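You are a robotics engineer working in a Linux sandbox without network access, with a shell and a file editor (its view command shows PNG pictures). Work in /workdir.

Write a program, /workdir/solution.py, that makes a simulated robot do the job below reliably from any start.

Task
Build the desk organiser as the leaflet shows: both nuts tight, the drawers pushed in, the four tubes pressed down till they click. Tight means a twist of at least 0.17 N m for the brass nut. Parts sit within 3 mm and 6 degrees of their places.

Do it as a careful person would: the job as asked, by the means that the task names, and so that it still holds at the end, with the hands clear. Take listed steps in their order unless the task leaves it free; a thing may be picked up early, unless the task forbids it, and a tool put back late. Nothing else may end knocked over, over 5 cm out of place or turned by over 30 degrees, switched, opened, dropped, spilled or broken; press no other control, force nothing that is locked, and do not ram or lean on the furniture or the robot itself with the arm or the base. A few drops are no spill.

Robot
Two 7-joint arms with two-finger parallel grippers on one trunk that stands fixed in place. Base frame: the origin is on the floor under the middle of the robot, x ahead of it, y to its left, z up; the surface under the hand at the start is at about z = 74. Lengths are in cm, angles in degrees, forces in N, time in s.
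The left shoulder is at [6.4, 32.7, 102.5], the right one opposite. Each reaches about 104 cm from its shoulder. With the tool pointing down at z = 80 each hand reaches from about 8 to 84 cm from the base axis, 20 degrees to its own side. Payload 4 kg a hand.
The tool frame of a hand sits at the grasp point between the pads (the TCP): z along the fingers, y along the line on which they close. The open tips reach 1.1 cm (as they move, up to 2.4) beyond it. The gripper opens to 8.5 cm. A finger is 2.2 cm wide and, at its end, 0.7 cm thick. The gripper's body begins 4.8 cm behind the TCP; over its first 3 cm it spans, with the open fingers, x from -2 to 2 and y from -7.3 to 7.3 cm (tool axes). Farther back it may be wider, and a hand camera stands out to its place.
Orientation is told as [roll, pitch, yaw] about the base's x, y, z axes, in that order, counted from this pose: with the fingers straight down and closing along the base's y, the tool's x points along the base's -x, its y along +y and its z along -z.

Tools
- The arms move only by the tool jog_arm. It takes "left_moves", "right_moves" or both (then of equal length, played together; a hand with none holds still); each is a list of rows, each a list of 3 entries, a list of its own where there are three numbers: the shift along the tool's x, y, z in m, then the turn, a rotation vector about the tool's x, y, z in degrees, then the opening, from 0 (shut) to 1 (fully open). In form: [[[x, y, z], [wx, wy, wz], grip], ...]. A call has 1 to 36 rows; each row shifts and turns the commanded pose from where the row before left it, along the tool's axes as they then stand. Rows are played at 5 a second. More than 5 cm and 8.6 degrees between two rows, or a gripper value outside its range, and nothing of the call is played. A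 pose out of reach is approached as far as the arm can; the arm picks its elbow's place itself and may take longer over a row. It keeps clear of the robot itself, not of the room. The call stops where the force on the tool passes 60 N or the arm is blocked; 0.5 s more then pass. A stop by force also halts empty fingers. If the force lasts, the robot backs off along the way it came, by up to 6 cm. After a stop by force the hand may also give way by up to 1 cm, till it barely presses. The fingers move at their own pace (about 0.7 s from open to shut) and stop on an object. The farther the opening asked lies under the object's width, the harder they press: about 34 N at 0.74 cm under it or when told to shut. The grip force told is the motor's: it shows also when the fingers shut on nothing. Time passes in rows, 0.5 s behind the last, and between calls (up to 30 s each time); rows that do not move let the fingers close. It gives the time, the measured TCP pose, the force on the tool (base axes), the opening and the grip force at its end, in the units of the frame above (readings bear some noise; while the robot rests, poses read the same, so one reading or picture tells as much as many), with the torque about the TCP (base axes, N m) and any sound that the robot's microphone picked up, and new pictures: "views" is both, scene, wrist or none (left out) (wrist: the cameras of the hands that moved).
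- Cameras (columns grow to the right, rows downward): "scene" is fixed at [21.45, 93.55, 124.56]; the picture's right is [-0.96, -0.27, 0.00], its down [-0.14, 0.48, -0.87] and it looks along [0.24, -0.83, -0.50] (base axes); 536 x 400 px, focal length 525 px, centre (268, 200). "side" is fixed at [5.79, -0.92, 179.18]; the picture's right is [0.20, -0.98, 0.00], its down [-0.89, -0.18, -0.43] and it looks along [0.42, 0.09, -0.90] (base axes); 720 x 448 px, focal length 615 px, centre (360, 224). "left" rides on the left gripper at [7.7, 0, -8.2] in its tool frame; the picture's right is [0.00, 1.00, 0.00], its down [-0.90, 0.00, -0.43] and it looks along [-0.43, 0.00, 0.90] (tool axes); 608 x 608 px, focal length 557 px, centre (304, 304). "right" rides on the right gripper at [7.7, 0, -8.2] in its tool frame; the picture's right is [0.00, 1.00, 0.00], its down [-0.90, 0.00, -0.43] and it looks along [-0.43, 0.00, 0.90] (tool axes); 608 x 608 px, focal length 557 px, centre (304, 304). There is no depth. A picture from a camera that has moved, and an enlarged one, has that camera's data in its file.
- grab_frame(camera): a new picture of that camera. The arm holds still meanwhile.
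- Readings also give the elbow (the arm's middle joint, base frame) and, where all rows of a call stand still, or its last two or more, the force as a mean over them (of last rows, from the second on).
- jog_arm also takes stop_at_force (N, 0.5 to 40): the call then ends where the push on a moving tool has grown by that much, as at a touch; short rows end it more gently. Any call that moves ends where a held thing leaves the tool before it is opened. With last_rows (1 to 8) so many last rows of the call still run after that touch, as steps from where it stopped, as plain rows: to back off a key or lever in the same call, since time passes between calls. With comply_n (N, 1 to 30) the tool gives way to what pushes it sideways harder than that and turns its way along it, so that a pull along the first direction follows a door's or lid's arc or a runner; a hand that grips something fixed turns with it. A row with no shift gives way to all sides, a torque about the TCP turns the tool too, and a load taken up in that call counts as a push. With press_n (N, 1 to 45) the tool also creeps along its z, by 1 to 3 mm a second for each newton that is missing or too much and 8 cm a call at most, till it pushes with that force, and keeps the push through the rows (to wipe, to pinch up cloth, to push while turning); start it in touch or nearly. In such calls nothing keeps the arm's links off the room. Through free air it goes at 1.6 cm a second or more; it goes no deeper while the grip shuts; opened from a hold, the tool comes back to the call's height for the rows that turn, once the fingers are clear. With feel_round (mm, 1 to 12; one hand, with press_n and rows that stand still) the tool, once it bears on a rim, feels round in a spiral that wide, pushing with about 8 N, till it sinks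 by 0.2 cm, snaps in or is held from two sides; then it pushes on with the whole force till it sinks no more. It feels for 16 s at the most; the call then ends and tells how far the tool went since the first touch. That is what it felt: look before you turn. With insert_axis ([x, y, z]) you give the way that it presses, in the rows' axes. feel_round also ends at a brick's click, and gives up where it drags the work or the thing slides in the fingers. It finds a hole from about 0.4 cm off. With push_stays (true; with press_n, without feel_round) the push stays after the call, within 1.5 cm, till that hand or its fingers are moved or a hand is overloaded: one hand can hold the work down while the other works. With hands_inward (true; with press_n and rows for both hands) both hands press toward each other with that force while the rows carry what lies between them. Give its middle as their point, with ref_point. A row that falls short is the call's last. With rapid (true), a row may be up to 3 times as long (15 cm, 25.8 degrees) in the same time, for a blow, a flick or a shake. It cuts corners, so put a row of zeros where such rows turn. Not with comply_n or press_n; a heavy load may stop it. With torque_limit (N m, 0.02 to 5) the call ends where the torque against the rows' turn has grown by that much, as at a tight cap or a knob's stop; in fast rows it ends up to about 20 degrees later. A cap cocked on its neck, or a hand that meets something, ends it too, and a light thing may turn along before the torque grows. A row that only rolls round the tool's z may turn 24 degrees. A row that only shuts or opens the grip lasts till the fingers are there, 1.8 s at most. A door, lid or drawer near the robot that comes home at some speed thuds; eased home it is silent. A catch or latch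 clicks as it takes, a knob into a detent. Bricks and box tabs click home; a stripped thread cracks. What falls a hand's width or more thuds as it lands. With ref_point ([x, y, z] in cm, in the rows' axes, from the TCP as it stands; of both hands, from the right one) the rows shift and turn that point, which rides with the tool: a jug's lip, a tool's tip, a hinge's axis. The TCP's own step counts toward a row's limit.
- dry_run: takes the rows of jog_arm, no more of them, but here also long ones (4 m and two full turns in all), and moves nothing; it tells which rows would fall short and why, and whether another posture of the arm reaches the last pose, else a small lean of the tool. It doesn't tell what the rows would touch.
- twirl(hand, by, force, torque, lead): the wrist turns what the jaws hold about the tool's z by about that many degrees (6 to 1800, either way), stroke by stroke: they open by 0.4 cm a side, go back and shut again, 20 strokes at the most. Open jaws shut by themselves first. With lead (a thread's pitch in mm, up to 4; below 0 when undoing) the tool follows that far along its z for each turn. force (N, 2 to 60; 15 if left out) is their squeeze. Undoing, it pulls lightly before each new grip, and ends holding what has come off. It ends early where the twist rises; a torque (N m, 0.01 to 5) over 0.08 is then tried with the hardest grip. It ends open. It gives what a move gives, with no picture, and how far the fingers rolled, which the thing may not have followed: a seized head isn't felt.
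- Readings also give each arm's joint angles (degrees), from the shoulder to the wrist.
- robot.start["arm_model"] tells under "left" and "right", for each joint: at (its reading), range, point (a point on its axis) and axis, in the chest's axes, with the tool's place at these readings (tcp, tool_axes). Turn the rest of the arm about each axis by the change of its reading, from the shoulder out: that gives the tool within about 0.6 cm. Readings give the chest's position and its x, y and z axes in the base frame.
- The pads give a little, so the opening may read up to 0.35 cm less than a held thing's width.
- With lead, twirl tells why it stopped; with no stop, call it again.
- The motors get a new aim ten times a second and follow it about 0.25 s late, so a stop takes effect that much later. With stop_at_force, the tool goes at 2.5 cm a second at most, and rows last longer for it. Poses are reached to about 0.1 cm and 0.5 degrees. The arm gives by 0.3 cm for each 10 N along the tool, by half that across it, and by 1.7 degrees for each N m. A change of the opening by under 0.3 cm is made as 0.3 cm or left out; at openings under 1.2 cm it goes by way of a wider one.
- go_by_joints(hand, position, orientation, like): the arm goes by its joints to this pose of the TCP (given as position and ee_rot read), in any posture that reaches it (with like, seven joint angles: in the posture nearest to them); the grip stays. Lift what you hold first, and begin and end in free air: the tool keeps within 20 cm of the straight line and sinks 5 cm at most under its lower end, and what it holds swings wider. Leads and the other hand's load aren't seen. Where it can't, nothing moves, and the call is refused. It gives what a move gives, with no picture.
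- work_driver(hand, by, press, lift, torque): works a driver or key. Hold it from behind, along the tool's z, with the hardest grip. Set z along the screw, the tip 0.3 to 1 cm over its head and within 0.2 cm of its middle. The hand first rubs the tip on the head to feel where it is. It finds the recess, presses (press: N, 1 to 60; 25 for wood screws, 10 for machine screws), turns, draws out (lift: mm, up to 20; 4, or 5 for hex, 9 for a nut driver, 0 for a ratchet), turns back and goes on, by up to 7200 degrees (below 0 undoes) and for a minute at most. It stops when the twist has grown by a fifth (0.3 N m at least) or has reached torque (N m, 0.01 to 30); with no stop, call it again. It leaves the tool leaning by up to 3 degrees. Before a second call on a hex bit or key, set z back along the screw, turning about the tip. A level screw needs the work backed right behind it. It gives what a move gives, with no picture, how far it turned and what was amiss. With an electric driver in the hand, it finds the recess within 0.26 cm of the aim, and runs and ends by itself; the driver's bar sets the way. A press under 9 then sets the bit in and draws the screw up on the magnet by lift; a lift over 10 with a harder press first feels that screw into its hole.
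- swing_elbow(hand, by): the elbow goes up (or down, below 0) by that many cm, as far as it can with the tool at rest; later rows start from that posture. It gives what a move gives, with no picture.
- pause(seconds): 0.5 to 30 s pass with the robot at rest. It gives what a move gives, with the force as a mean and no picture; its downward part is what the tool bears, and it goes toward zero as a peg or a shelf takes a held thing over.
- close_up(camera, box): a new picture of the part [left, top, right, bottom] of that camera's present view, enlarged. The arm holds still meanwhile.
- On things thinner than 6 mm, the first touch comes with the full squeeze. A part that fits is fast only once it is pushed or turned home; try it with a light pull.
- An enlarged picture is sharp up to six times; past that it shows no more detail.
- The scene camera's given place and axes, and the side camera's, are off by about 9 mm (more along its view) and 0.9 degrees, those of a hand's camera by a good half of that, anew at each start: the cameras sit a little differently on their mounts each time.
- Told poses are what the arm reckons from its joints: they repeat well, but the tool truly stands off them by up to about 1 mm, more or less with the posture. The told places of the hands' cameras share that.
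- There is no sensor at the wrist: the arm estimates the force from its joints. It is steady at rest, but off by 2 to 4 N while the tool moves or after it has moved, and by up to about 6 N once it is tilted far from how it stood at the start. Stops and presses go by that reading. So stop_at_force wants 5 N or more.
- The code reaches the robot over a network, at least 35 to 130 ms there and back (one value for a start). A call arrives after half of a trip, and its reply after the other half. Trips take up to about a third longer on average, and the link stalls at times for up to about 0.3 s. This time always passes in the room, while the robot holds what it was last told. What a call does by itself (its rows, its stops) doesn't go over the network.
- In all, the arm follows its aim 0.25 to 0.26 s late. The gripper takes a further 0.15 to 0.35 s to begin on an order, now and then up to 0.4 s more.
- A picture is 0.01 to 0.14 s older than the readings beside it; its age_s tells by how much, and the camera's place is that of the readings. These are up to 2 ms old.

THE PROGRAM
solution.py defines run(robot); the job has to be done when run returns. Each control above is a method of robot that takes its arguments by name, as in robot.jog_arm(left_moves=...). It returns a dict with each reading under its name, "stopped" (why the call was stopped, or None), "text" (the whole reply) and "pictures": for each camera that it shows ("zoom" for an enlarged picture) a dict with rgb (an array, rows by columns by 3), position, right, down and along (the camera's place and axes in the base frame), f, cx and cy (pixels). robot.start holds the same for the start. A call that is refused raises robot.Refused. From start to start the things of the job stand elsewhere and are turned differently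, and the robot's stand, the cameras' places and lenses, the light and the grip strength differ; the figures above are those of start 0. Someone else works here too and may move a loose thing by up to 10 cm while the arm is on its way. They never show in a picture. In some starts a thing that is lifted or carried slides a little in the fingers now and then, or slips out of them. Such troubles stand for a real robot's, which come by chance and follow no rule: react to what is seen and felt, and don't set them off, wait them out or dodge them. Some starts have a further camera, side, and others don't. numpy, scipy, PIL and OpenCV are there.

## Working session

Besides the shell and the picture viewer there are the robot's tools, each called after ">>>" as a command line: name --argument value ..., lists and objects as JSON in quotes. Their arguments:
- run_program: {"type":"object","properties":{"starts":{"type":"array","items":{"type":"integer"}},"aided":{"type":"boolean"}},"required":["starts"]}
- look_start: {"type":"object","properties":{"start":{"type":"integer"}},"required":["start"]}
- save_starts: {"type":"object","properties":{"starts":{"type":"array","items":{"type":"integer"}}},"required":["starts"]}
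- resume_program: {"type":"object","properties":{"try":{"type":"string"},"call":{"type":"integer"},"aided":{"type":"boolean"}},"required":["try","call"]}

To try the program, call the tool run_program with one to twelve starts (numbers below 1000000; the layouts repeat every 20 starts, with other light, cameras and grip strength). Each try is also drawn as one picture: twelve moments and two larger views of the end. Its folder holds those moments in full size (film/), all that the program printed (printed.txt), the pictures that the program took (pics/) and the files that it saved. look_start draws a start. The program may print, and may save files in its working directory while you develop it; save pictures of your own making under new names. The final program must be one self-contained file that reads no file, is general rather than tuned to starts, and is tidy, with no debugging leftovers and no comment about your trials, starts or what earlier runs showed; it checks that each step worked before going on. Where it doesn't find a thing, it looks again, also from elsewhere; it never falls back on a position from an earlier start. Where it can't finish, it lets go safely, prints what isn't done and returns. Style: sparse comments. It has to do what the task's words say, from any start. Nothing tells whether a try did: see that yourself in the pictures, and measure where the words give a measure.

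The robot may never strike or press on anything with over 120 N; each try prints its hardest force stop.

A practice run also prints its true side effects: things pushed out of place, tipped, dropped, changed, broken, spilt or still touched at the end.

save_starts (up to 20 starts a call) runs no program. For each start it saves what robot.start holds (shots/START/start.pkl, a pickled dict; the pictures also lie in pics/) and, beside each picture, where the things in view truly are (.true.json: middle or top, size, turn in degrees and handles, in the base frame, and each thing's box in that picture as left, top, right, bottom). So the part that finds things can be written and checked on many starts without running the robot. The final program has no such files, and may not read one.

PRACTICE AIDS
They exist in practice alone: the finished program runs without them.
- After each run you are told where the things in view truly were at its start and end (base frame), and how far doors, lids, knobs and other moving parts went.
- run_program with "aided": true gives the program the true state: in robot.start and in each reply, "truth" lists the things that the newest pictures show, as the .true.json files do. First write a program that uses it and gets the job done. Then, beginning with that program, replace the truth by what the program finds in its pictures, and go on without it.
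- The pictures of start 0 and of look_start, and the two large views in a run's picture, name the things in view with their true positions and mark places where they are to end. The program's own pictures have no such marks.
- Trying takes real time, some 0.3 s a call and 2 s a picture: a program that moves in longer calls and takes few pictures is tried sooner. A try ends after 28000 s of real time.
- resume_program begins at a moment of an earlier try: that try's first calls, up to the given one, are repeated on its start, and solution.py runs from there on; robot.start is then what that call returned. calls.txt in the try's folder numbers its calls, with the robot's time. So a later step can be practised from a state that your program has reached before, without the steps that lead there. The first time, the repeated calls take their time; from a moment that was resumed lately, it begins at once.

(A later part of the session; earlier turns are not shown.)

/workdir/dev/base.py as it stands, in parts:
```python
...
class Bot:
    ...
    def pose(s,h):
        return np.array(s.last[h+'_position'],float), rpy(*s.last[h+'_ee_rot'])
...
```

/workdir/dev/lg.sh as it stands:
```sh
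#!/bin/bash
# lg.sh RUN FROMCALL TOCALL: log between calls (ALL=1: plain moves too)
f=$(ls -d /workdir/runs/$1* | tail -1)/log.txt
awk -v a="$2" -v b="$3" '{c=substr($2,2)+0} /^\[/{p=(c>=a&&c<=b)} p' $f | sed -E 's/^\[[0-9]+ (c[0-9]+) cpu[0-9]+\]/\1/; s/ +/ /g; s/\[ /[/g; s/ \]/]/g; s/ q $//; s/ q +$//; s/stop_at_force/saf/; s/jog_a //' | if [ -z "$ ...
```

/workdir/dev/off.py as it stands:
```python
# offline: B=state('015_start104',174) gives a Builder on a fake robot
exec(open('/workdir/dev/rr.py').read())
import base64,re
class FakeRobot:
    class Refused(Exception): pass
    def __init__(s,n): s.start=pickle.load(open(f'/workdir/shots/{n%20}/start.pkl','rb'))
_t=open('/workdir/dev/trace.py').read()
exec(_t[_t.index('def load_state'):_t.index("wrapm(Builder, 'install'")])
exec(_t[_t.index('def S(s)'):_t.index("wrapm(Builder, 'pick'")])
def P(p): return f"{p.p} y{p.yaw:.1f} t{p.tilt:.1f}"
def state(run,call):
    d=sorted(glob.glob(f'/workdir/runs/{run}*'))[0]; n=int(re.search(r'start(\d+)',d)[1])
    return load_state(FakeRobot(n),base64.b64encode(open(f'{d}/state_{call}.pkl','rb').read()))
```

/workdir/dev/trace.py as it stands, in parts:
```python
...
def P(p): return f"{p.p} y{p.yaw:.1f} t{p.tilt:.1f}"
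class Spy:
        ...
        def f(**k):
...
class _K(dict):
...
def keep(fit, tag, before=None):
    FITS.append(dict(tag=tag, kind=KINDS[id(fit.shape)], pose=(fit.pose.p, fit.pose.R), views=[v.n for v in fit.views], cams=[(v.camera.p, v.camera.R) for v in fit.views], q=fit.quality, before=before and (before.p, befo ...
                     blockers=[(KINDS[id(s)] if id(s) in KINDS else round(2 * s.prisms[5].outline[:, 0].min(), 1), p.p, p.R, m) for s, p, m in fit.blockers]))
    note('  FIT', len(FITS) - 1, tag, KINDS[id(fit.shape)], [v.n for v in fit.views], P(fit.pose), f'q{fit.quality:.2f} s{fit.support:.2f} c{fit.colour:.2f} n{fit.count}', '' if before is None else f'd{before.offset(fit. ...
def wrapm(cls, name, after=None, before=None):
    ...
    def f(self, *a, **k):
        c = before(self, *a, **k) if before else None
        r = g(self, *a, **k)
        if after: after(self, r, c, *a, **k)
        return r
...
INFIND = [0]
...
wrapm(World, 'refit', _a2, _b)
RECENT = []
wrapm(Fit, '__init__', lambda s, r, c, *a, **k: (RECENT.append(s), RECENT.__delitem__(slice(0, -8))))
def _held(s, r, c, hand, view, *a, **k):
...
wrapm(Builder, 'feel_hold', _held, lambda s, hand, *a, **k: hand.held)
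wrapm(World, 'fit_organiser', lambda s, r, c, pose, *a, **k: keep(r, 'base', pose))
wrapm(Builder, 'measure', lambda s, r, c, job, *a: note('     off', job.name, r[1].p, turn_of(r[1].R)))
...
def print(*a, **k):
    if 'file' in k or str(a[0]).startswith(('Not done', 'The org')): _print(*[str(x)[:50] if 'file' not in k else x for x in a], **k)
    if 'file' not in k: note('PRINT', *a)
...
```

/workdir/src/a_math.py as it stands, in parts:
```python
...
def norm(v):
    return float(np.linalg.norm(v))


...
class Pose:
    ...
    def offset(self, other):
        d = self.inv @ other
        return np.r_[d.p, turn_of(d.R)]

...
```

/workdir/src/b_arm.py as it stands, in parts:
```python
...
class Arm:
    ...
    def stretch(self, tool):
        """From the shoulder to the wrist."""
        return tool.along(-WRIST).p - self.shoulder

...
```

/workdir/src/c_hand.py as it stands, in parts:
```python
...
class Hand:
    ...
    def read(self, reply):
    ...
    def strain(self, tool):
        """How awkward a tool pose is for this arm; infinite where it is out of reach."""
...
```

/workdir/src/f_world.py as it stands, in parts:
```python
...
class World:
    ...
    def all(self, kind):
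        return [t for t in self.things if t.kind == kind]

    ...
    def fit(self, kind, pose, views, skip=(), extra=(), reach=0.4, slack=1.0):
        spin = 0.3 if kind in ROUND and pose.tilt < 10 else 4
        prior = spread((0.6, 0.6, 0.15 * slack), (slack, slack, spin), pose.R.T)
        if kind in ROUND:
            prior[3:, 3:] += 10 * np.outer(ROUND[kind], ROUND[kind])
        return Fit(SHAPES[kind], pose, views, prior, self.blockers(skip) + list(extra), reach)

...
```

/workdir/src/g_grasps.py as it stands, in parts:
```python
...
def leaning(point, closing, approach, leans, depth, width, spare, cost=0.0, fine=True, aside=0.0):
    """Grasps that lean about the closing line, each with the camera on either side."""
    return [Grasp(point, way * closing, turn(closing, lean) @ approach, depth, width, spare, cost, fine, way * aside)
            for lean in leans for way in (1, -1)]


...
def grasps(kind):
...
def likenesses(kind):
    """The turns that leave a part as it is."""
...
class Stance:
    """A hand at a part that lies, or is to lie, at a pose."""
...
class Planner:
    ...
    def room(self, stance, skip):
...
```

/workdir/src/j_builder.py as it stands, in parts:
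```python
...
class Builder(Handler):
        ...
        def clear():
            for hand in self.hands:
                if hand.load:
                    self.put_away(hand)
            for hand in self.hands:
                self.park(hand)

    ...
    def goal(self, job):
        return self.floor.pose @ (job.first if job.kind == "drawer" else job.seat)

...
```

>>> run_program --starts '[148,138,120,121,122,125]'

```text
start 148: the program ran to its end; ended at 1358 s after 566 calls; force stops 0; side effects: none; picture: runs/021_start148/film.png
truly, at the start (base frame, cm): organiser floor middle [66.4, 12.4, 77.6], turned -89.0 degrees; handled deck middle [50.0, 11.0, 77.9], turned -90.0 degrees; side wall middle [69.1, 47.7, 77.4], turned -90.0 degrees; side wall middle [69.1, 43.2, 77.4], turned -90.0 degrees; side wall middle [69.1, 38.7, 77.4], turned -90.0 degrees; little drawer middle [54.6, -10.8, 77.2], turned -94.0 degrees; little drawer middle [51.0, -26.2, 77.2], turned -115.0 degrees; forked cheek middle [57.6, 47.6, 77.1], turned -90.0 degrees; forked cheek middle [57.6, 43.1, 77.1], turned -90.0 degrees; tape reel middle [56.6, 34.1, 76.9], turned -90.0 degrees; note divider middle [69.1, 32.2, 78.6], turned -90.0 degrees; brass nut middle [59.5, 39.0, 76.0], turned -140.0 degrees; brass nut middle [52.0, 42.0, 76.0], turned 60.0 degrees; pencil tube middle [68.7, -20.6, 79.4], turned 86.0 degrees; pencil tube middle [69.4, -9.4, 79.4], turned 86.0 degrees; pencil tube middle [69.1, -15.0, 77.9], turned 86.0 degrees
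truly, at the end (base frame, cm): organiser floor middle [66.5, 12.4, 77.6], turned -89.0 degrees; handled deck middle [67.4, 12.4, 83.4], turned -89.0 degrees; side wall middle [67.2, 22.4, 77.4], turned -89.0 degrees; side wall middle [67.3, 12.4, 77.4], turned -89.0 degrees; side wall middle [67.4, 2.4, 77.4], turned -89.0 degrees; little drawer middle [66.1, 17.4, 77.2], turned -89.0 degrees; little drawer middle [66.2, 7.5, 77.2], turned -89.0 degrees; forked cheek middle [67.4, 6.8, 82.2], turned -90.0 degrees; forked cheek middle [67.4, 9.6, 82.2], turned -90.0 degrees; tape reel middle [67.4, 8.2, 83.5], turned -90.0 degrees; note divider middle [67.4, 4.2, 83.7], turned -89.0 degrees; brass nut middle [69.2, 24.3, 81.1], turned -146.0 degrees; brass nut middle [69.4, 0.5, 81.1], turned 115.0 degrees; pencil tube middle [70.0, 20.1, 84.5], turned 71.0 degrees; pencil tube middle [70.0, 15.4, 84.5], turned 42.0 degrees; pencil tube middle [64.6, 20.1, 83.0], turned 72.0 degrees
The organiser is built.

start 138: the program ran to its end; ended at 1348 s after 544 calls; force stops 0; side effects: none; picture: runs/021_start138/film.png
truly, at the start (base frame, cm): organiser floor middle [65.7, -4.0, 77.6], turned -90.0 degrees; handled deck middle [50.0, -4.0, 77.9], turned -90.0 degrees; side wall middle [66.7, 31.7, 77.4], turned -93.0 degrees; side wall middle [66.5, 27.2, 77.4], turned -93.0 degrees; side wall middle [66.3, 22.7, 77.4], turned -93.0 degrees; little drawer middle [52.1, -27.7, 77.2], turned 174.0 degrees; little drawer middle [55.0, -39.3, 77.2], turned -89.0 degrees; forked cheek middle [55.2, 32.3, 77.1], turned -93.0 degrees; forked cheek middle [55.0, 27.8, 77.1], turned -93.0 degrees; tape reel middle [53.5, 18.9, 76.9],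 turned -93.0 degrees; note divider middle [65.9, 16.2, 78.6], turned -93.0 degrees; brass nut middle [48.6, 34.0, 76.0], turned -69.0 degrees; brass nut middle [47.4, 25.7, 76.0], turned 87.0 degrees; pencil tube middle [69.6, -35.7, 79.4], turned 91.0 degrees; pencil tube middle [69.4, -24.5, 79.4], turned 91.0 degrees; pencil tube middle [61.9, -49.2, 75.5], turned -5.0 degrees
truly, at the end (base frame, cm): organiser floor middle [65.6, -4.1, 77.6], turned -90.0 degrees; handled deck middle [66.5, -4.1, 83.4], turned -90.0 degrees; side wall middle [66.5, 5.9, 77.4], turned -90.0 degrees; side wall middle [66.4, -4.1, 77.4], turned -90.0 degrees; side wall middle [66.4, -14.1, 77.4], turned -90.0 degrees; little drawer middle [65.3, 1.0, 77.2], turned -90.0 degrees; little drawer middle [65.3, -9.1, 77.2], turned -90.0 degrees; forked cheek middle [55.2, 32.3, 77.1], turned -93.0 degrees; forked cheek middle [66.4, -9.7, 82.2], turned -90.0 degrees; tape reel middle [53.5, 18.9, 76.9], turned -93.0 degrees; note divider middle [66.4, -12.3, 83.7], turned -90.0 degrees; brass nut middle [68.4, -16.0, 81.1], turned -22.0 degrees; brass nut middle [68.5, 7.8, 81.1], turned 44.0 degrees; pencil tube middle [69.2, 3.6, 84.5], turned 136.0 degrees; pencil tube middle [69.2, -1.1, 84.5], turned 121.0 degrees; pencil tube middle [63.8, 3.6, 83.0], turned 136.0 degrees
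Not done: inner cheek, reel

start 120: the program ran to its end; ended at 1326 s after 583 calls; force stops 0; side effects: none; picture: runs/021_start120/film.png
truly, at the start (base frame, cm): organiser floor middle [55.6, 11.0, 77.6], turned -90.0 degrees; handled deck middle [40.0, 11.0, 77.9], turned -90.0 degrees; side wall middle [58.4, 46.8, 77.4], turned -95.0 degrees; side wall middle [57.9, 42.3, 77.4], turned -95.0 degrees; side wall middle [57.5, 37.8, 77.4], turned -95.0 degrees; little drawer middle [43.4, -11.0, 77.2], turned -88.0 degrees; little drawer middle [37.8, -25.2, 77.2], turned -9.0 degrees; forked cheek middle [46.9, 47.8, 77.1], turned -95.0 degrees; forked cheek middle [46.5, 43.4, 77.1], turned -95.0 degrees; tape reel middle [44.7, 34.5, 76.9], turned -95.0 degrees; note divider middle [56.9, 31.3, 78.6], turned -95.0 degrees; brass nut middle [40.9, 50.7, 76.0], turned -67.0 degrees; brass nut middle [39.2, 38.5, 76.0], turned -10.0 degrees; pencil tube middle [58.5, -19.3, 79.4], turned 92.0 degrees; pencil tube middle [58.0, -8.1, 79.4], turned 92.0 degrees; pencil tube middle [53.6, -33.9, 75.5], turned 149.0 degrees
truly, at the end (base frame, cm): organiser floor middle [55.8, 10.9, 77.6], turned -90.0 degrees; handled deck middle [56.7, 10.9, 83.4], turned -90.0 degrees; side wall middle [56.7, 20.9, 77.4], turned -90.0 degrees; side wall middle [56.7, 10.9, 77.4], turned -90.0 degrees; side wall middle [56.7, 0.9, 77.4], turned -90.0 degrees; little drawer middle [55.5, 15.9, 77.2], turned -90.0 degrees; little drawer middle [55.5, 6.0, 77.2], turned -90.0 degrees; forked cheek middle [56.7, 5.3, 82.2], turned -90.0 degrees; forked cheek middle [56.7, 8.1, 82.2], turned -90.0 degrees; tape reel middle [56.6, 6.6,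 83.5], turned -90.0 degrees; note divider middle [56.6, 2.7, 83.7], turned -90.0 degrees; brass nut middle [58.6, -1.0, 81.1], turned -41.0 degrees; brass nut middle [58.7, 22.8, 81.1], turned -65.0 degrees; pencil tube middle [59.4, 18.6, 84.5], turned 91.0 degrees; pencil tube middle [59.4, 13.9, 84.5], turned 123.0 degrees; pencil tube middle [54.0, 18.6, 83.0], turned 31.0 degrees
The organiser is built.

start 121: the program ran to its end; ended at 1483 s after 581 calls; force stops 0; side effects: none; picture: runs/021_start121/film.png
truly, at the start (base frame, cm): organiser floor middle [59.6, -0.5, 77.6], turned -92.0 degrees; handled deck middle [45.0, 1.0, 77.9], turned -90.0 degrees; side wall middle [61.2, 37.8, 77.4], turned -89.0 degrees; side wall middle [61.3, 33.3, 77.4], turned -89.0 degrees; side wall middle [61.4, 28.8, 77.4], turned -89.0 degrees; little drawer middle [46.0, -23.0, 77.2], turned -112.0 degrees; little drawer middle [54.2, -37.5, 77.2], turned -71.0 degrees; forked cheek middle [49.7, 37.6, 77.1], turned -89.0 degrees; forked cheek middle [49.8, 33.1, 77.1], turned -89.0 degrees; tape reel middle [49.0, 24.1, 76.9], turned -89.0 degrees; note divider middle [61.6, 22.3, 78.6], turned -89.0 degrees; brass nut middle [43.6, 40.1, 76.0], turned 16.0 degrees; brass nut middle [45.7, 29.5, 76.0], turned 168.0 degrees; pencil tube middle [65.2, -31.2, 79.4], turned 92.0 degrees; pencil tube middle [64.8, -20.0, 79.4], turned 92.0 degrees; pencil tube middle [65.0, -25.6, 77.9], turned 92.0 degrees
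truly, at the end (base frame, cm): organiser floor middle [59.4, -0.6, 77.6], turned -92.0 degrees; handled deck middle [60.2, -0.6, 83.4], turned -92.0 degrees; side wall middle [60.6, 9.4, 77.4], turned -92.0 degrees; side wall middle [60.2, -0.6, 77.4], turned -92.0 degrees; side wall middle [59.8, -10.6, 77.4], turned -92.0 degrees; little drawer middle [59.2, 4.5, 77.2], turned -92.0 degrees; little drawer middle [58.9, -5.5, 77.2], turned -92.0 degrees; forked cheek middle [60.0, -6.2, 82.2], turned -92.0 degrees; forked cheek middle [60.1, -3.4, 82.2], turned -92.0 degrees; tape reel middle [60.0, -4.8, 83.5], turned -92.0 degrees; note divider middle [59.9, -8.8, 83.7], turned -92.0 degrees; brass nut middle [61.8, -12.5, 81.1], turned 62.0 degrees; brass nut middle [62.6, 11.2, 81.1], turned 116.0 degrees; pencil tube middle [63.2, 7.0, 84.5], turned 135.0 degrees; pencil tube middle [63.0, 2.3, 84.5], turned 120.0 degrees; pencil tube middle [57.8, 7.2, 83.0], turned 89.0 degrees
The organiser is built.

start 122: the program ran to its end; ended at 1445 s after 602 calls; force stops 0; side effects: none; picture: runs/021_start122/film.png
truly, at the start (base frame, cm): organiser floor middle [65.6, 1.0, 77.6], turned -90.0 degrees; handled deck middle [50.0, 1.0, 77.9], turned -90.0 degrees; side wall middle [66.3, 37.2, 77.4], turned -87.0 degrees; side wall middle [66.5, 32.7, 77.4], turned -87.0 degrees; side wall middle [66.8, 28.3, 77.4], turned -87.0 degrees; little drawer middle [55.2, -22.9, 77.2], turned -86.0 degrees; little drawer middle [52.4, -38.3, 77.2], turned 106.0 degrees; forked cheek middle [54.8, 36.7, 77.1], turned -87.0 degrees; forked cheek middle [55.1, 32.2, 77.1], turned -87.0 degrees; tape reel middle [54.5, 23.1, 76.9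], turned -87.0 degrees; note divider middle [67.1, 21.8, 78.6], turned -87.0 degrees; brass nut middle [48.8, 37.0, 76.0], turned 84.0 degrees; brass nut middle [47.7, 29.3, 76.0], turned 93.0 degrees; pencil tube middle [70.4, -30.8, 79.4], turned 94.0 degrees; pencil tube middle [69.7, -19.6, 79.4], turned 94.0 degrees; pencil tube middle [70.1, -25.2, 77.9], turned 94.0 degrees
truly, at the end (base frame, cm): organiser floor middle [65.5, 1.0, 77.6], turned -90.0 degrees; handled deck middle [66.3, 1.0, 83.4], turned -89.0 degrees; side wall middle [66.3, 11.0, 77.4], turned -90.0 degrees; side wall middle [66.4, 1.0, 77.4], turned -90.0 degrees; side wall middle [66.4, -9.0, 77.4], turned -90.0 degrees; little drawer middle [65.2, 6.1, 77.2], turned -90.0 degrees; little drawer middle [65.2, -4.1, 77.2], turned -90.0 degrees; forked cheek middle [66.4, -4.6, 82.2], turned -89.0 degrees; forked cheek middle [66.4, -1.8, 82.2], turned -89.0 degrees; tape reel middle [66.4, -3.1, 83.5], turned -89.0 degrees; note divider middle [66.4, -7.2, 83.7], turned -89.0 degrees; brass nut middle [68.4, -10.9, 81.1], turned 127.0 degrees; brass nut middle [68.3, 12.9, 81.1], turned -68.0 degrees; pencil tube middle [69.0, 8.8, 84.5], turned 140.0 degrees; pencil tube middle [69.0, 4.1, 84.5], turned 124.0 degrees; pencil tube middle [63.6, 8.7, 83.0], turned 78.0 degrees
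The organiser is built.

start 125: the program ran to its end; ended at 1324 s after 565 calls; force stops 0; side effects: none; picture: runs/021_start125/film.png
truly, at the start (base frame, cm): organiser floor middle [64.8, 0.8, 77.6], turned -88.0 degrees; handled deck middle [49.3, 0.9, 77.9], turned -95.0 degrees; side wall middle [66.5, 37.3, 77.4], turned -93.0 degrees; side wall middle [66.3, 32.8, 77.4], turned -93.0 degrees; side wall middle [66.1, 28.3, 77.4], turned -93.0 degrees; little drawer middle [54.3, -21.4, 77.2], turned -90.0 degrees; little drawer middle [54.3, -33.6, 77.2], turned -90.0 degrees; forked cheek middle [55.0, 37.8, 77.1], turned -93.0 degrees; forked cheek middle [54.8, 33.3, 77.1], turned -93.0 degrees; tape reel middle [53.4, 24.4, 76.9], turned -93.0 degrees; note divider middle [65.8, 21.8, 78.6], turned -93.0 degrees; brass nut middle [47.5, 37.1, 76.0], turned 87.0 degrees; brass nut middle [48.2, 41.0, 76.0], turned -13.0 degrees; pencil tube middle [69.0, -30.3, 79.4], turned 90.0 degrees; pencil tube middle [69.0, -19.1, 79.4], turned 90.0 degrees; pencil tube middle [54.0, -43.4, 75.5], turned 177.0 degrees
truly, at the end (base frame, cm): organiser floor middle [65.1, 0.8, 77.6], turned -88.0 degrees; handled deck middle [65.9, 0.8, 83.4], turned -88.0 degrees; side wall middle [65.6, 10.8, 77.4], turned -88.0 degrees; side wall middle [65.9, 0.8, 77.4], turned -88.0 degrees; side wall middle [66.3, -9.1, 77.4], turned -88.0 degrees; little drawer middle [64.6, 5.7, 77.2], turned -88.0 degrees; little drawer middle [64.9, -4.2, 77.2], turned -88.0 degrees; forked cheek middle [66.1, -4.8, 82.2], turned -88.0 degrees; forked cheek middle [66.0, -2.0, 82.2], turned -88.0 degrees; tape reel middle [66.0, -3.3, 83.5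], turned -88.0 degrees; note divider middle [66.2, -7.4, 83.7], turned -88.0 degrees; brass nut middle [67.5, 12.8, 81.1], turned 18.0 degrees; brass nut middle [68.4, -11.0, 81.1], turned 25.0 degrees; pencil tube middle [68.4, 8.6, 84.5], turned 137.0 degrees; pencil tube middle [68.5, 3.9, 84.5], turned 122.0 degrees; pencil tube middle [63.0, 8.4, 83.0], turned 33.0 degrees
The organiser is built.
```

```bash
cd /workdir; python dev/sm.py 021 -n 8 | grep -v "survey: [J ]*\['" | cut -c1-800
```

```text
# 021_start120 The organiser is built. END 1326s cpu135
   [c103] left wall: pick(l y-5 t15 c0.27) <30 refit wall s0.63 c0.94 n426> place(l y-0 t15 c0.50)
   [c121] deck: pick(l y0 t0 c0.00) <37 fit deck s0.59 c0.92 n485> <38 refit deck s0.54 c0.78 n891> !!c127 the deck lies otherwise than it seemed | pick(l y1 t0 c0.00) <43 fit deck s0.63 c0.91 n486> <45 fit deck s0.58 c0.91 n878> place(l y-0 t0 c0.00) <46 SLID deck s0.99 c0.97 n306>
   [c153] left nut: pick(l y0 t0 c1.87) REF <53 fit nut s0.66 c0.81 n137> <55 fit nut s0.67 c0.82 n279> place(l y-0 t0 c1.69) REF tw360 J tw720 tw696
   [c200] right nut: pick(l y0 t0 c1.56) <65 fit nut s0.67 c0.88 n137> place(l y-0 t0 c1.70) wig0.15 tw360 tw720 tw696 tw344T tw428T tw2T tw1T
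   [c267] left drawer: pick(l y2 t0 c0.07) <89 fit drawe s0.86 c0.57 n194> <91 fit drawe s0.80 c0.54 n203> place(l y-0 t0 c0.00) J
   [c307] right drawer: pick(r y81 t0 c0.38) J <116 fit drawe s0.78 c0.51 n187> <118 fit drawe s0.89 c0.59 n168> !!c317 the drawer lies otherwise than it seemed | pick(r y81 t0 c0.38) <135 fit drawe s0.78 c0.51 n187> <140 fit drawe s0.87 c0.56 n229> !!c333 the drawer lies otherwise than it seemed | pick(r y81 t0 c0.38) <154 fit drawe s0.79 c0.51 n185> <161 fit drawe s0.89 c0.59 n390> place(r y-0 t0 c0.02) off[0.04 0.17 0.] [0. -0. 0.15]
   [c400] yellow tube: pick(r y-32 t2 c0.07) <185 fit yello s0.60 c0.88 n135> <189 fit yello s0.58 c0.88 n268> PASS J place(l y60 t28 c1.12) SNAP
   [c498] inner cheek: pick(l y-5 t1 c3.00) <216 fit cheek s0.64 c0.89 n181> <218 fit cheek s0.60 c0.90 n387> place(l y-0 t0 c5.90)
   [c517] outer cheek: pick(l y-5 t1 c0.00) <224 fit cheek s0.65 c0.85 n189> <226 fit cheek s0.67 c0.86 n379> place(l y-0 t0 c1.33)
   [c535] divider: pick(l y-6 t0 c0.00) <232 fit divid s0.65 c0.34 n169> <233 refit divid s0.65 c0.93 n203> place(l y0 t0 c1.00)
   [c556] reel: pick(l y82 t0 c0.39) <240 refit reel s0.69 c0.74 n130> <241 refit reel s0.69 c0.74 n130> place(l y90 t0 c1.81) <247 base organ s0.38 c0.93 n437> <248 base organ s0.38 c0.84 n491>
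# 021_start121 The organiser is built. END 1483s cpu130
   [c129] deck: pick(l y-0 t0 c0.00) <37 fit deck s0.64 c0.92 n524> <39 fit deck s0.59 c0.92 n969> place(l y-2 t0 c0.01) <43 base organ s0.59 c0.98 n304> <44 base organ s0.54 c0.97 n270>
   [c186] right nut: pick(l y-15 t3 c3.98) place(l y-17 t3 c5.49) tw360 <67 base organ s0.67 c0.95 n259> <69 base organ s0.67 c0.86 n264> J J tw720 tw696 tw334T REF tw408T tw132T J tw211T tw143T tw2T tw50T REF REF J tw2T J tw143T
   [c333] left drawer: pick(r y-22 t0 c0.03) <99 fit drawe s0.78 c0.57 n333> <101 fit drawe s0.90 c0.56 n162> place(r y-2 t0 c0.09) J <121 fit drawe s0.67 c0.83 n92>
   [c372] right drawer: pick(r y19 t0 c0.02) <127 fit drawe s0.84 c0.51 n186> <129 fit drawe s0.93 c0.59 n165> place(r y-2 t0 c0.00)
   [c492] inner cheek: pick(l y1 t0 c3.00) <183 fit cheek s0.68 c0.84 n466> place(l y-2 t0 c5.94)
   [c531] divider: pick(l y1 t15 c0.26) <197 fit divid s0.60 c0.49 n226> <199 fit divid s0.56 c0.49 n449> place(l y-2 t15 c1.35)
   [c552] reel: pick(l y91 t0 c0.46) place(l y88 t0 c1.88) <209 base organ s0.57 c0.90 n435> <210 base organ s0.44 c0.83 n580> J
# 021_start122 The organiser is built. END 1445s cpu146
   [c118] deck: pick(l y0 t15 c0.27) <36 fit deck s0.63 c0.92 n494> <38 fit deck s0.58 c0.93 n937> place(l y-0 t15 c0.27)
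   [c176] right nut: pick(l y-0 t0 c1.96) setdown(l y-0 t0 c1.69) pick(r y-0 t0 c1.80) J <63 fit nut s0.67 c0.94 n275> place(r y0 t0 c1.72) tw360 tw720 tw696 tw322T tw511T tw1T tw2T
   [c267] left drawer: pick(r y4 t0 c0.00) <83 fit drawe s0.70 c0.57 n398> <84 fit drawe s0.94 c0.59 n182> place(r y0 t0 c0.45) ['stopped in row 5 (right hand): the held thing left the tool; the commanded pose is now the measure !!c281 the drawer slipped out of the fingers | pick(l y-21 t0 c0.14) J <101 fit drawe s0.79 c0.55 n342> <102 fit drawe s0.96 c0.58 n170> place(l y0 t0 c0.00) <114 SLID drawe s0.88 c0.96 n441>
   [c331] right drawer: pick(r y-164 t0 c0.88) REF J <129 fit drawe s0.86 c0.51 n221> <133 fit drawe s0.82 c0.57 n574> place(r y0 t0 c0.00) ['stopped in row 17 (right hand): the held thing left the tool; the commanded pose is now the measur !!c348 the drawer slipped out of the fingers | pick(r y-70 t0 c0.29) <147 fit drawe s0.89 c0.51 n221> <152 fit drawe s0.81 c0.59 n581> place(r y0 t0 c0.00) J
   [c420] yellow tube: pick(r y90 t15 c0.71) <178 fit yello s0.67 c0.85 n98> <180 fit yello s0.61 c0.84 n166> place(r y60 t15 c0.57) <181 SLID yello s0.96 c0.88 n116> SNAP
   [c464] pink tube: pick(r y15 t15 c0.29) place(r y61 t15 c1.45) <203 base organ s0.44 c0.82 n63> <204 base organ s0.28 c0.67 n48> SNAP <208 base organ s0.46 c0.83 n82> <209 base organ s0.47 c0.82 n112>
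   [c484] inner cheek: pick(l y3 t0 c3.00) J <214 fit cheek s0.51 c0.81 n168> <216 fit cheek s0.59 c0.84 n349> place(l y1 t1 c7.07)
   [c508] outer cheek: pick(l y3 t15 c0.27) <222 fit cheek s0.63 c0.85 n225> <224 fit cheek s0.67 c0.88 n419> place(l y1 t15 c1.65) wig0.15 wig0.25 wig0.35 !!c533 the cheek does not go into its place | place(l y1 t15 c1.65) <230 SLID cheek s0.94 c0.96 n196> wig0.15
   [c551] divider: pick(l y2 t15 c0.26) <234 fit divid s0.64 c0.52 n223> <236 fit divid s0.58 c0.53 n444> place(l y1 t15 c1.38)
   [c572] reel: pick(l y-87 t12 c0.59) <241 refit reel s0.93 c0.58 n130> place(l y-89 t12 c2.14) J
# 021_start125 The organiser is built. END 1324s cpu179
   [c117] deck: pick(l y-5 t0 c0.00) <36 fit deck s0.58 c0.92 n492> <38 fit deck s0.50 c0.93 n899> place(l y2 t0 c0.47) <41 base organ s0.68 c0.98 n219> <42 base organ s0.69 c0.97 n219>
   [c136] left nut: pick(l y45 t0 c1.11) J <50 refit nut s0.68 c0.92 n299> place(l y16 t0 c1.71) tw360 tw720 tw696
   [c174] right nut: pick(l y0 t0 c1.41) <62 fit nut s0.66 c0.92 n137> <64 fit nut s0.63 c0.92 n277> setdown(l y-0 t0 c1.69) pick(r y0 t0 c1.93) J place(r y1 t0 c1.69) wig0.15 tw360 tw720 tw696 tw349T tw427T tw1T tw2T
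   [c269] left drawer: pick(r y0 t0 c0.00) <89 fit drawe s0.70 c0.59 n392> <91 fit drawe s0.87 c0.53 n190> place(r y2 t0 c0.19)
   [c306] right drawer: pick(r y-0 t0 c0.00) <117 fit drawe s0.86 c0.49 n223> <119 fit drawe s0.91 c0.54 n210> place(r y2 t0 c0.00)
   [c343] green tube: pick(r y-60 t0 c0.23) place(r y-58 t0 c0.78) <142 SLID green s0.87 c0.87 n124> <145 SLID green s0.84 c0.91 n87> wig0.15 SNAP
   [c370] yellow tube: pick(r y-3 t1 c0.00) <152 fit yello s0.64 c0.84 n257> PASS <155 fit yello s0.54 c0.55 n173> place(l y62 t28 c1.13) SNAP
   [c450] pink tube: pick(r y15 t15 c0.27) place(r y62 t15 c1.16) <177 base organ s0.56 c0.86 n101> <179 base organ s0.66 c0.89 n81> SNAP
   [c470] inner cheek: pick(l y-2 t0 c3.00) J <184 fit cheek s0.61 c0.83 n190> <186 fit cheek s0.58 c0.84 n369> place(l y2 t0 c7.12)
   [c494] outer cheek: pick(l y-2 t15 c0.26) <192 fit cheek s0.62 c0.86 n224> <194 fit cheek s0.55 c0.86 n525> place(l y2 t15 c1.65) wig0.15 wig0.25
   [c517] divider: pick(l y-3 t15 c0.26) <200 fit divid s0.57 c0.49 n223> <202 fit divid s0.58 c0.49 n446> place(l y2 t15 c1.38)
   [c536] reel: pick(l y86 t12 c0.58) place(l y92 t12 c2.09) <213 base organ s0.44 c0.65 n528> <214 base organ s0.47 c0.74 n585>
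# 021_start138 Not done: inner cheek, reel END 1348s cpu132
   [c119] deck: pick(r y0 t0 c0.00) <36 fit deck s0.59 c0.92 n494> <38 fit deck s0.56 c0.92 n899> place(r y-0 t0 c0.33)
   [c141] left nut: pick(l y-0 t0 c1.49) J <44 fit nut s0.69 c0.90 n139> <46 fit nut s0.69 c0.91 n279> place(l y-0 t0 c1.84) tw360 tw720 tw696
   [c183] right nut: pick(l y0 t0 c1.40) <58 fit nut s0.69 c0.90 n279> setdown(l y-0 t0 c1.73) pick(r y-0 t0 c1.60) J <63 fit nut s0.67 c0.94 n279> place(r y-0 t0 c1.69) tw360 tw720 tw696 tw348T tw427T tw22T tw11T
   [c275] left drawer: pick(r y-96 t1 c0.50) J <85 fit drawe s0.87 c0.56 n193> <87 fit drawe s0.82 c0.54 n201> place(r y-0 t0 c0.05)
   [c314] right drawer: pick(r y1 t0 c0.00) <111 fit drawe s0.84 c0.50 n186> <113 fit drawe s0.89 c0.55 n169> place(r y-0 t0 c0.00)
   [c482] inner cheek: !!c482 no way to hold the inner cheek was found |
   [c482] outer cheek: pick(l y-3 t15 c0.27) <170 fit cheek s0.67 c0.93 n305> <172 fit cheek s0.63 c0.92 n604> place(l y-0 t15 c0.52)
   [c504] divider: pick(l y-3 t15 c0.26) <178 fit divid s0.69 c0.51 n310> <180 fit divid s0.67 c0.50 n617> place(l y-0 t15 c2.32)
   [c523] inner cheek: !!c523 no way to hold the inner cheek was found | J
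   [c542] inner cheek: !!c542 no way to hold the inner cheek was found |
   [c542] inner cheek: !!c542 no way to hold the inner cheek was found | !!c542 a part cannot be got at |
# 021_start148 The organiser is built. END 1358s cpu135
   [c103] left wall: pick(l y-0 t15 c0.27) place(l y1 t15 c0.50) wig0.15
   [c123] deck: pick(l y-0 t0 c0.00) <36 fit deck s0.58 c0.92 n518> <38 fit deck s0.56 c0.92 n962> place(l y1 t0 c0.00) wig0.15
   [c144] left nut: pick(l y-45 t0 c2.36) J <44 fit nut s0.69 c0.86 n137> <46 fit nut s0.67 c0.87 n279> place(l y-14 t0 c1.71) tw360 <51 base organ s0.43 c0.97 n275> <52 base organ s0.38 c0.97 n289> tw720 tw696
   [c186] right nut: pick(l y0 t0 c2.20) <60 refit nut s0.09 c0.06 n151> <61 refit nut s0.09 c0.06 n151> !!c189 the nut lies otherwise than it seemed | pick(l y-0 t2 c1.84) <65 fit nut s0.66 c0.86 n137> <67 fit nut s0.65 c0.87 n277> place(l y1 t0 c3.37) tw360 <73 base organ s0.39 c0.96 n275> <74 base organ s0.42 c0.95 n279> tw720 J tw696 tw333T tw383T tw2T tw21T
   [c259] left drawer: pick(l y-4 t0 c0.07) <95 fit drawe s0.91 c0.59 n160> <97 fit drawe s0.84 c0.53 n174> place(l y1 t0 c0.00) <116 fit drawe s0.69 c0.86 n93>
   [c293] right drawer: pick(r y-25 t0 c0.04) <118 fit drawe s0.65 c0.64 n423> <120 fit drawe s0.69 c0.65 n373> place(r y1 t0 c0.03) <143 fit drawe s0.69 c0.83 n94>
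   [c332] green tube: pick(r y30 t28 c0.98) setdown(r y180 t62 c7.44) <148 held green s0.84 c0.57 n128> J pick(r y1 t1 c0.83) <152 fit green s0.57 c0.69 n135> <156 fit green s0.68 c0.71 n133> PASS J <159 fit green s0.66 c0.76 n173> place(l y76 t28 c1.22) <160 held green s0.84 c0.56 n90> SNAP
   [c483] inner cheek: pick(l y0 t0 c3.00) J <191 fit cheek s0.64 c0.83 n260> <193 fit cheek s0.60 c0.88 n530> place(l y1 t0 c5.90) <197 base organ s0.50 c0.91 n428> <198 base organ s0.55 c0.91 n399>
   [c522] divider: pick(l y-0 t0 c0.00) <212 fit divid s0.64 c0.34 n221> <214 fit divid s0.59 c0.34 n451> place(l y1 t0 c1.44)
```

```bash
cd /workdir && python - <<'E'
s=open('dev/trace.py').read()
s=s.replace("RECENT = []\n","""def _a3(s, r, c, kind, fit, *a, **k):
    INFIND[0] -= 1
    if r is not fit and not INFIND[0]: keep(r, 'TWIN', fit.pose)
wrapm(World, 'right_way_round', _a3, _b)
def _a4(s, r, c, *a, **k):
    INFIND[0] -= 1; f = min(BASES, key=lambda f: norm(f.pose.offset(s.floor.pose))); keep(f, 'base', c)
BASES = []
def _b4(s, *a, **k):
    INFIND[0] += 1; BASES.clear(); return s.floor.pose
_fix = Builder.fix_base
def fix_base(s, view):
    c = _b4(s)
    try: _fix(s, view)
    except Lost:
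        INFIND[0] -= 1; keep(BASES[0], 'base', c); raise
    _a4(s, None, c)
Builder.fix_base = fix_base
RECENT = []
""")
s=s.replace("lambda s, r, c, pose, *a, **k: keep(r, 'base', pose))","lambda s, r, c, pose, *a, **k: BASES.append(r) if INFIND[0] else keep(r, 'base', pose))")
open('dev/trace.py','w').write(s)
E
cat > tmp/t4.py <<'E'
exec(open('dev/off.py').read())
B=state('021_start138',482)
job=[j for j in B.jobs if j.name=='inner cheek'][0]
g=B.goal(job); print(P(g), P(B.floor.pose))
for t in B.world.all('cheek'):
    picks=B.planner.picks(t); print(P(t.pose),len(picks))
    for gr in grasps('cheek'):
        if not gr.fine: continue
        row=[]
        for hand in B.hands:
            for like in likenesses('cheek'):
                s=Stance(hand,gr,g@like,0)
                if s.tool.R[0,0]<0: row.append((hand.side[0],round(hand.strain(s.tool),1),round(norm(hand.arm.stretch(s.tool)),1),round(B.planner.room(s,[t]),2)))
        print(gr.point,round(np.degrees(np.arcsin(gr.tool.R[0,2]))),sum(p.grasp is gr for p in picks),row)
    break
E
python tmp/t4.py | sed 's/np.float64//g'
```

```text
[66.45 -6.87 80.44] y-0.2 t0.0 [66.46 -4.07 74.04] y-0.2 t0.0
[55.   27.77 75.35] y-2.7 t0.1 68
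[0.  0.  2.2] 0 2 [('l', inf, 73.8, -1.11), ('r', (0.0), 67.5, -1.11)]
[0.  0.  2.2] 0 2 [('l', inf, 73.8, -1.11), ('r', (0.0), 67.5, -1.11)]
[0.  0.  2.2] -15 2 [('l', inf, 80.7, -1.18), ('r', inf, 75.1, -1.18)]
[0.  0.  2.2] -15 2 [('l', (0.3), 66.8, -1.06), ('r', (0.3), 59.8, -1.06)]
[0.  0.  2.2] 15 2 [('l', (0.3), 66.8, -1.06), ('r', (0.3), 59.8, -1.06)]
[0.  0.  2.2] 15 2 [('l', inf, 80.7, -1.18), ('r', inf, 75.1, -1.18)]
[0.  0.  2.2] -30 3 [('l', inf, 87.2, -1.47), ('r', inf, 82.0, -1.47)]
[0.  0.  2.2] -30 3 [('l', (1.1), 60.4, -1.29), ('r', (1.1), 52.5, -1.29)]
[0.  0.  2.2] 30 3 [('l', (1.1), 60.4, -1.29), ('r', (1.1), 52.5, -1.29)]
[0.  0.  2.2] 30 3 [('l', inf, 87.2, -1.47), ('r', inf, 82.0, -1.47)]
[0.  0.  2.2] -42 2 [('l', inf, 91.8, -4.44), ('r', inf, 86.9, -4.44)]
[0.  0.  2.2] -42 2 [('l', (2.1), 56.0, -0.9), ('r', (2.1), 47.3, -0.9)]
[0.  0.  2.2] 42 2 [('l', (2.1), 56.0, -0.9), ('r', (2.1), 47.3, -0.9)]
[0.  0.  2.2] 42 2 [('l', inf, 91.8, -4.44), ('r', inf, 86.9, -4.44)]
[0.  0.  3.4] 0 2 [('l', inf, 74.1, 0.11), ('r', (0.0), 67.9, 0.11)]
[0.  0.  3.4] 0 2 [('l', inf, 74.1, 0.11), ('r', (0.0), 67.9, 0.11)]
[0.  0.  3.4] -15 2 [('l', inf, 81.1, -0.34), ('r', inf, 75.4, -0.34)]
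[0.  0.  3.4] -15 2 [('l', (0.3), 67.1, -0.23), ('r', (0.3), 60.1, -0.23)]
[0.  0.  3.4] 15 2 [('l', (0.3), 67.1, -0.23), ('r', (0.3), 60.1, -0.23)]
[0.  0.  3.4] 15 2 [('l', inf, 81.1, -0.34), ('r', inf, 75.4, -0.34)]
[0.  0.  3.4] -30 3 [('l', inf, 87.5, -1.39), ('r', inf, 82.3, -1.39)]
[0.  0.  3.4] -30 3 [('l', (1.1), 60.4, -0.38), ('r', (1.1), 52.6, -0.38)]
[0.  0.  3.4] 30 3 [('l', (1.1), 60.4, -0.38), ('r', (1.1), 52.6, -0.38)]
[0.  0.  3.4] 30 3 [('l', inf, 87.5, -1.39), ('r', inf, 82.3, -1.39)]
[1. 0. 3.] -20 3 [('l', inf, 83.9, -0.71), ('r', inf, 78.5, -0.71)]
[1. 0. 3.] -20 3 [('l', (0.5), 64.0, -0.71), ('r', (0.5), 56.6, -0.71)]
[1. 0. 3.] -35 3 [('l', inf, 90.1, -3.45), ('r', inf, 85.1, -3.45)]
[1. 0. 3.] -35 3 [('l', (1.5), 57.8, -0.41), ('r', (1.4), 49.5, -0.41)]
[1. 0. 3.] -50 0 [('l', inf, 95.5, -5.07), ('r', inf, 90.8, -5.07)]
[1. 0. 3.] -50 0 [('l', (3.0), 53.0, 0.06), ('r', (2.9), 43.8, 0.06)]
```

```bash
cd /workdir && grep -E "twirl" runs/021_start121/log.txt | sed -E 's/ +/ /g; s/stopped: the twist at the wrist rose to the torque asked for/T/' | cut -c1-260; W=200 dev/lg.sh 021_start120 310 336 | grep -E "refit|find|PRINT"
```

```text
[335 c168 cpu70] ! twirl l 0 {'by': 360, 'force': 20, 'torque': 0.06, 'lead': 0.8} [62.79 11.36 83.25] [ -0.3 0.1 178. ] F [-0.5 -0.5 -1.3] w 3.76 0.1 q [ -4 68 -68 65 -119 -81 128] ['fingers rolled: 360.0', 'strokes: 3']
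[400 c177 cpu71] ! twirl l 0 {'by': 720, 'force': 20, 'torque': 0.06, 'lead': 0.8} [62.89 11.35 83.47] [ -0.3 0.1 178.1] F [-1.7 -1. -0.4] w 3.8 0.0 q [ -4 68 -68 64 -119 -82 128] ['fingers rolled: 720.0', 'strokes: 5']
[465 c185 cpu72] ! twirl l 0 {'by': 696.0, 'force': 20, 'torque': 0.06, 'lead': 0.8} [62.78 11.35 83.37] [ -0.4 0.4 -157.9] F [-1.2 -1.4 -0.3] w 3.76 0.0 q [ -3 67 -65 65 -121 -80 104] ['fingers rolled: 696.0', 'strokes: 5']
[520 c205 cpu76] ! twirl l 0 {'by': 360, 'force': 20, 'torque': 0.06, 'lead': 0.8} [ 61.8 -12.32 83.2 ] [ 0.3 4. 162.9] F [-2.1 -1.2 1.5] w 3.73 0.0 q [ 28 77 -70 30 -112 -88 141] ['fingers rolled: 360.0', 'strokes: 3']
[631 c221 cpu80] ! twirl r 0 {'by': 720, 'force': 20, 'torque': 0.06, 'lead': 0.8} [ 62.02 -12.48 83.44] [-0.1 0.2 -2.3] F [-1.8 0.1 1.4] w 3.8 0.1 q [ 0 58 -45 68 -140 -70 -47] ['fingers rolled: 720.0', 'strokes: 6']
[700 c228 cpu81] ! twirl r 0 {'by': 696.0, 'force': 20, 'torque': 0.06, 'lead': 0.8} [ 61.94 -12.49 83.26] [ 0.2 0.2 21.6] F [0. 0.2 2.5] w 3.8 0.0 q [ -2 60 -52 68 -134 -72 -26] ['fingers rolled: 696.0', 'strokes: 6']
[748 c236 cpu81] ! twirl r 0 {'by': 640, 'force': 20, 'torque': 0.06, 'lead': 0.8} [ 61.98 -12.47 83.28] [-0.3 0. 23.5] F [-2.2 -0.6 2.1] w 3.8 0.1 q [ -2 60 -52 68 -134 -72 -25] ['fingers rolled: 334.0', 'strokes: 5', 'T']
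[809 c253 cpu84] ! twirl l 0 {'by': 640, 'force': 20, 'torque': 0.25, 'lead': 0.8} [62.74 11.51 83.25] [ -0.2 -0.1 120.5] F [-1.1 -1.5 1.1] w 3.76 0.0 q [17 52 -7 66 6 62 35] ['fingers rolled: 408.0', 'strokes: 4', 'T']
[861 c265 cpu85] ! twirl r 0 {'by': 640, 'force': 20, 'torque': 0.25, 'lead': 0.8} [ 61.94 -12.48 83.14] [-0.1 0. 29.4] F [-0.4 -2. 1.3] w 3.76 0.1 q [ -2 61 -52 68 -133 -72 -19] ['fingers rolled: 132.0', 'strokes: 5', 'T']
[925 c277 cpu87] ! twirl l 0 {'by': 640, 'force': 20, 'torque': 0.25, 'lead': 0.8} [62.82 11.44 83.34] [ -0.1 0. -36.8] F [ 0.4 -1. 0.4] w 3.76 0.2 q [ 2 59 -44 65 -141 -70 -7] ['fingers rolled: 211.0', 'strokes: 4', 'T']
[965 c286 cpu89] ! twirl r 0 {'by': 640, 'force': 20, 'torque': 0.25, 'lead': 0.8} [ 61.97 -12.47 83.19] [ 0.3 0.3 29.1] F [-0.4 -0.8 1.8] w 3.76 0.0 q [ -2 61 -52 68 -134 -72 -19] ['fingers rolled: 143.0', 'strokes: 4', 'T']
[990 c295 cpu90] ! twirl l 0 {'by': 640, 'force': 20, 'torque': 0.25, 'lead': 0.8} [62.89 11.42 83.19] [-0.1 0. -7.2] F [-0.3 -0.5 1.8] w 3.64 0.0 q [ 3 58 -41 65 -144 -69 -35] ['fingers rolled: 2.0', 'strokes: 2', 'T']
[1020 c306 cpu92] ! twirl r 0 {'by': 640, 'force': 20, 'torque': 0.25, 'lead': 0.8} [ 61.92 -12.46 83.18] [ -0.1 0.3 -63.1] F [-2. 0. 1.5] w 3.76 0.1 q [ 5 54 -32 68 -152 -65 -101] ['fingers rolled: 50.0', 'strokes: 2', 'T']
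[1061 c320 cpu94] ! twirl l 0 {'by': 640, 'force': 20, 'torque': 0.25, 'lead': 0.8} [62.86 11.44 83.23] [-0.2 0. -7.6] F [-0.5 -0.4 1.7] w 3.64 0.1 q [ 2 59 -45 65 -140 -70 -37] ['fingers rolled: 2.0', 'strokes: 2', 'T']
[1120 c332 cpu96] ! twirl r 0 {'by': 640, 'force': 20, 'torque': 0.25, 'lead': 0.8} [ 61.89 -12.48 83.23] [-0.1 -0.1 28.1] F [ 0.3 -0.1 1.3] w 3.76 0.1 q [ 0 58 -46 69 -139 -69 -18] ['fingers rolled: 143.0', 'strokes: 4', 'T']
c315 FIT 111 refit drawer [56] [38. -24.55 75.32] y81.7 t0.1 q0.88 s0.89 c0.94 n414 d[-0.05 0.05 0.05 0.01 0.11 0.22]
c317 FIT 119 refit drawer [56, 57] [38. -24.51 75.26] y81.8 t0.1 q0.74 s0.74 c0.93 n727 d[0.04 -0. -0.06 -0.08 0.06 0.13]
c317 FIT 120 refit drawer [57] [38.03 -24.52 75.25] y81.5 t0.0 q0.65 s0.66 c0.92 n311 d[0.04 -0.03 -0.07 -0.11 0.08 -0.13]
c317 FIT 128 find drawer [57] [37.45 -26.06 78.66] y-8.3 t85.6 q0.88 s0.93 c0.96 n68 
c317 PRINT right drawer: the drawer lies otherwise than it seemed
c327 FIT 129 find drawer [58, 59] [37.98 -24.52 75.36] y81.4 t0.3 q0.88 s0.89 c0.95 n909 
c331 FIT 130 refit drawer [60] [38.02 -24.55 75.35] y81.4 t0.1 q0.84 s0.85 c0.94 n415 d[-0.02 -0.04 -0.01 0.13 0.14 0.01]
c333 FIT 138 refit drawer [60, 61] [38. -24.5 75.26] y81.5 t0.0 q0.69 s0.70 c0.93 n723 d[0.04 0.03 -0.09 0.03 0.06 0.1]
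c333 FIT 139 refit drawer [61] [38. -24.55 75.38] y81.4 t0.3 q0.76 s0.77 c0.90 n299 d[-0. 0.01 0.03 -0.14 -0.14 -0.]
c333 FIT 147 find drawer [61] [37.46 -25.53 78.02] y-8.3 t87.5 q0.86 s0.92 c0.94 n65 
c333 PRINT right drawer: the drawer lies otherwise than it seemed
```

```bash
cd /workdir && for d in runs/020_* runs/021_*; do echo $d $(grep -E "jog_a . 1 .* w 2\.4[0-9] " $d/log.txt | sed -E 's/.* w 2.4[0-9]+ ([0-9.]+).*/\1/' | head -3); done; cat > tmp/t4.py <<'E'
exec(open('dev/off.py').read())
B=state('021_start138',482)
job=[j for j in B.jobs if j.name=='inner cheek'][0]
g=B.goal(job); t=B.world.all('cheek')[0]
for lean in (0,4,8,12,20,30,42,50,56):
  for x,z,depth in ((0,3.4,0.3),(0,3.4,0.15),(-0.6,3.4,0.3),(-1.0,3.4,0.3),(-1.3,3.6,0.3),(-1.2,3.3,0.5),(-1.3,3.0,0.4),(0.8,3.4,0.3)):
    row=[]
    for spare in (1.0,0.6):
        gr=leaning((x,0,z),Y,-Z,(-lean,),depth,0.6,spare)[0]
        s=Stance(B.right,gr,g,0); row.append(round(float(B.planner.room(s,[t])),2))
    print((x,z,depth),row,end='; ')
  print('<- lean',lean, gr.tool.R[:,2])
E
python tmp/t4.py
```

```text
runs/020_start114 33.9
runs/020_start115 31.1 31.1 30.6
runs/020_start116 0.1 0.0 0.0
runs/020_start118 42.6 42.3 42.7
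runs/020_start119 0.1 0.1 24.1
runs/020_start128 24.5
runs/020_start129 0.1 0.0 0.1
runs/020_start131 0.2 0.1 0.0
runs/021_start120 42.6 42.5
runs/021_start121 29.0
runs/021_start122 0.0 0.1 33.4
runs/021_start125 0.0 0.0 33.3
runs/021_start138 0.1 0.0 0.0
runs/021_start148 0.1 0.0 0.0
(0, 3.4, 0.3) [0.11, 0.16]; (0, 3.4, 0.15) [0.26, 0.26]; (-0.6, 3.4, 0.3) [0.08, 0.14]; (-1.0, 3.4, 0.3) [0.08, 0.14]; (-1.3, 3.6, 0.3) [0.27, 0.31]; (-1.2, 3.3, 0.5) [-0.2, -0.14]; (-1.3, 3.0, 0.4) [-0.39, -0.33]; (0.8, 3.4, 0.3) [-0.06, 0.07]; <- lean 0 [ 0.  0. -1.]
(0, 3.4, 0.3) [0.0, 0.12]; (0, 3.4, 0.15) [0.12, 0.16]; (-0.6, 3.4, 0.3) [0.01, 0.07]; (-1.0, 3.4, 0.3) [0.04, 0.1]; (-1.3, 3.6, 0.3) [0.24, 0.29]; (-1.2, 3.3, 0.5) [-0.23, -0.17]; (-1.3, 3.0, 0.4) [-0.41, -0.35]; (0.8, 3.4, 0.3) [0.0, 0.13]; <- lean 4 [ 0.07  0.   -1.  ]
(0, 3.4, 0.3) [-0.12, -0.06]; (0, 3.4, 0.15) [0.02, 0.08]; (-0.6, 3.4, 0.3) [-0.04, 0.02]; (-1.0, 3.4, 0.3) [0.01, 0.07]; (-1.3, 3.6, 0.3) [0.24, 0.3]; (-1.2, 3.3, 0.5) [-0.24, -0.18]; (-1.3, 3.0, 0.4) [-0.41, -0.35]; (0.8, 3.4, 0.3) [-0.02, 0.04]; <- lean 8 [ 0.14  0.   -0.99]
(0, 3.4, 0.3) [-0.19, -0.13]; (0, 3.4, 0.15) [-0.05, 0.01]; (-0.6, 3.4, 0.3) [-0.07, -0.01]; (-1.0, 3.4, 0.3) [0.01, 0.07]; (-1.3, 3.6, 0.3) [0.25, 0.3]; (-1.2, 3.3, 0.5) [-0.23, -0.17]; (-1.3, 3.0, 0.4) [-0.4, -0.34]; (0.8, 3.4, 0.3) [-0.09, -0.09]; <- lean 12 [ 0.21  0.   -0.98]
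(0, 3.4, 0.3) [-0.3, -0.24]; (0, 3.4, 0.15) [-0.16, -0.1]; (-0.6, 3.4, 0.3) [-0.11, -0.05]; (-1.0, 3.4, 0.3) [0.02, 0.08]; (-1.3, 3.6, 0.3) [0.29, 0.35]; (-1.2, 3.3, 0.5) [-0.19, -0.13]; (-1.3, 3.0, 0.4) [-0.33, -0.27]; (0.8, 3.4, 0.3) [-0.21, -0.21]; <- lean 20 [ 0.34  0.   -0.94]
(0, 3.4, 0.3) [-0.38, -0.32]; (0, 3.4, 0.15) [-0.24, -0.18]; (-0.6, 3.4, 0.3) [-0.1, -0.04]; (-1.0, 3.4, 0.3) [0.09, 0.15]; (-1.3, 3.6, 0.3) [0.39, 0.45]; (-1.2, 3.3, 0.5) [-0.09, -0.02]; (-1.3, 3.0, 0.4) [-0.17, -0.13]; (0.8, 3.4, 0.3) [-0.67, -0.6]; <- lean 30 [ 0.5   0.   -0.87]
(0, 3.4, 0.3) [-0.32, -0.26]; (0, 3.4, 0.15) [-0.18, -0.12]; (-0.6, 3.4, 0.3) [0.06, 0.12]; (-1.0, 3.4, 0.3) [0.31, 0.36]; (-1.3, 3.6, 0.3) [0.43, 0.63]; (-1.2, 3.3, 0.5) [0.24, 0.25]; (-1.3, 3.0, 0.4) [0.18, 0.25]; (0.8, 3.4, 0.3) [-0.82, -0.76]; <- lean 42 [ 0.67  0.   -0.74]
(0, 3.4, 0.3) [-0.18, -0.12]; (0, 3.4, 0.15) [-0.05, 0.01]; (-0.6, 3.4, 0.3) [0.25, 0.29]; (-1.0, 3.4, 0.3) [0.43, 0.56]; (-1.3, 3.6, 0.3) [0.43, 0.63]; (-1.2, 3.3, 0.5) [0.43, 0.49]; (-1.3, 3.0, 0.4) [0.43, 0.58]; (0.8, 3.4, 0.3) [-0.76, -0.7]; <- lean 50 [ 0.77  0.   -0.64]
(0, 3.4, 0.3) [-0.08, -0.02]; (0, 3.4, 0.15) [0.06, 0.12]; (-0.6, 3.4, 0.3) [0.39, 0.45]; (-1.0, 3.4, 0.3) [0.43, 0.63]; (-1.3, 3.6, 0.3) [0.43, 0.63]; (-1.2, 3.3, 0.5) [0.43, 0.63]; (-1.3, 3.0, 0.4) [0.43, 0.63]; (0.8, 3.4, 0.3) [-0.56, -0.56]; <- lean 56 [ 0.83  0.   -0.56]
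```

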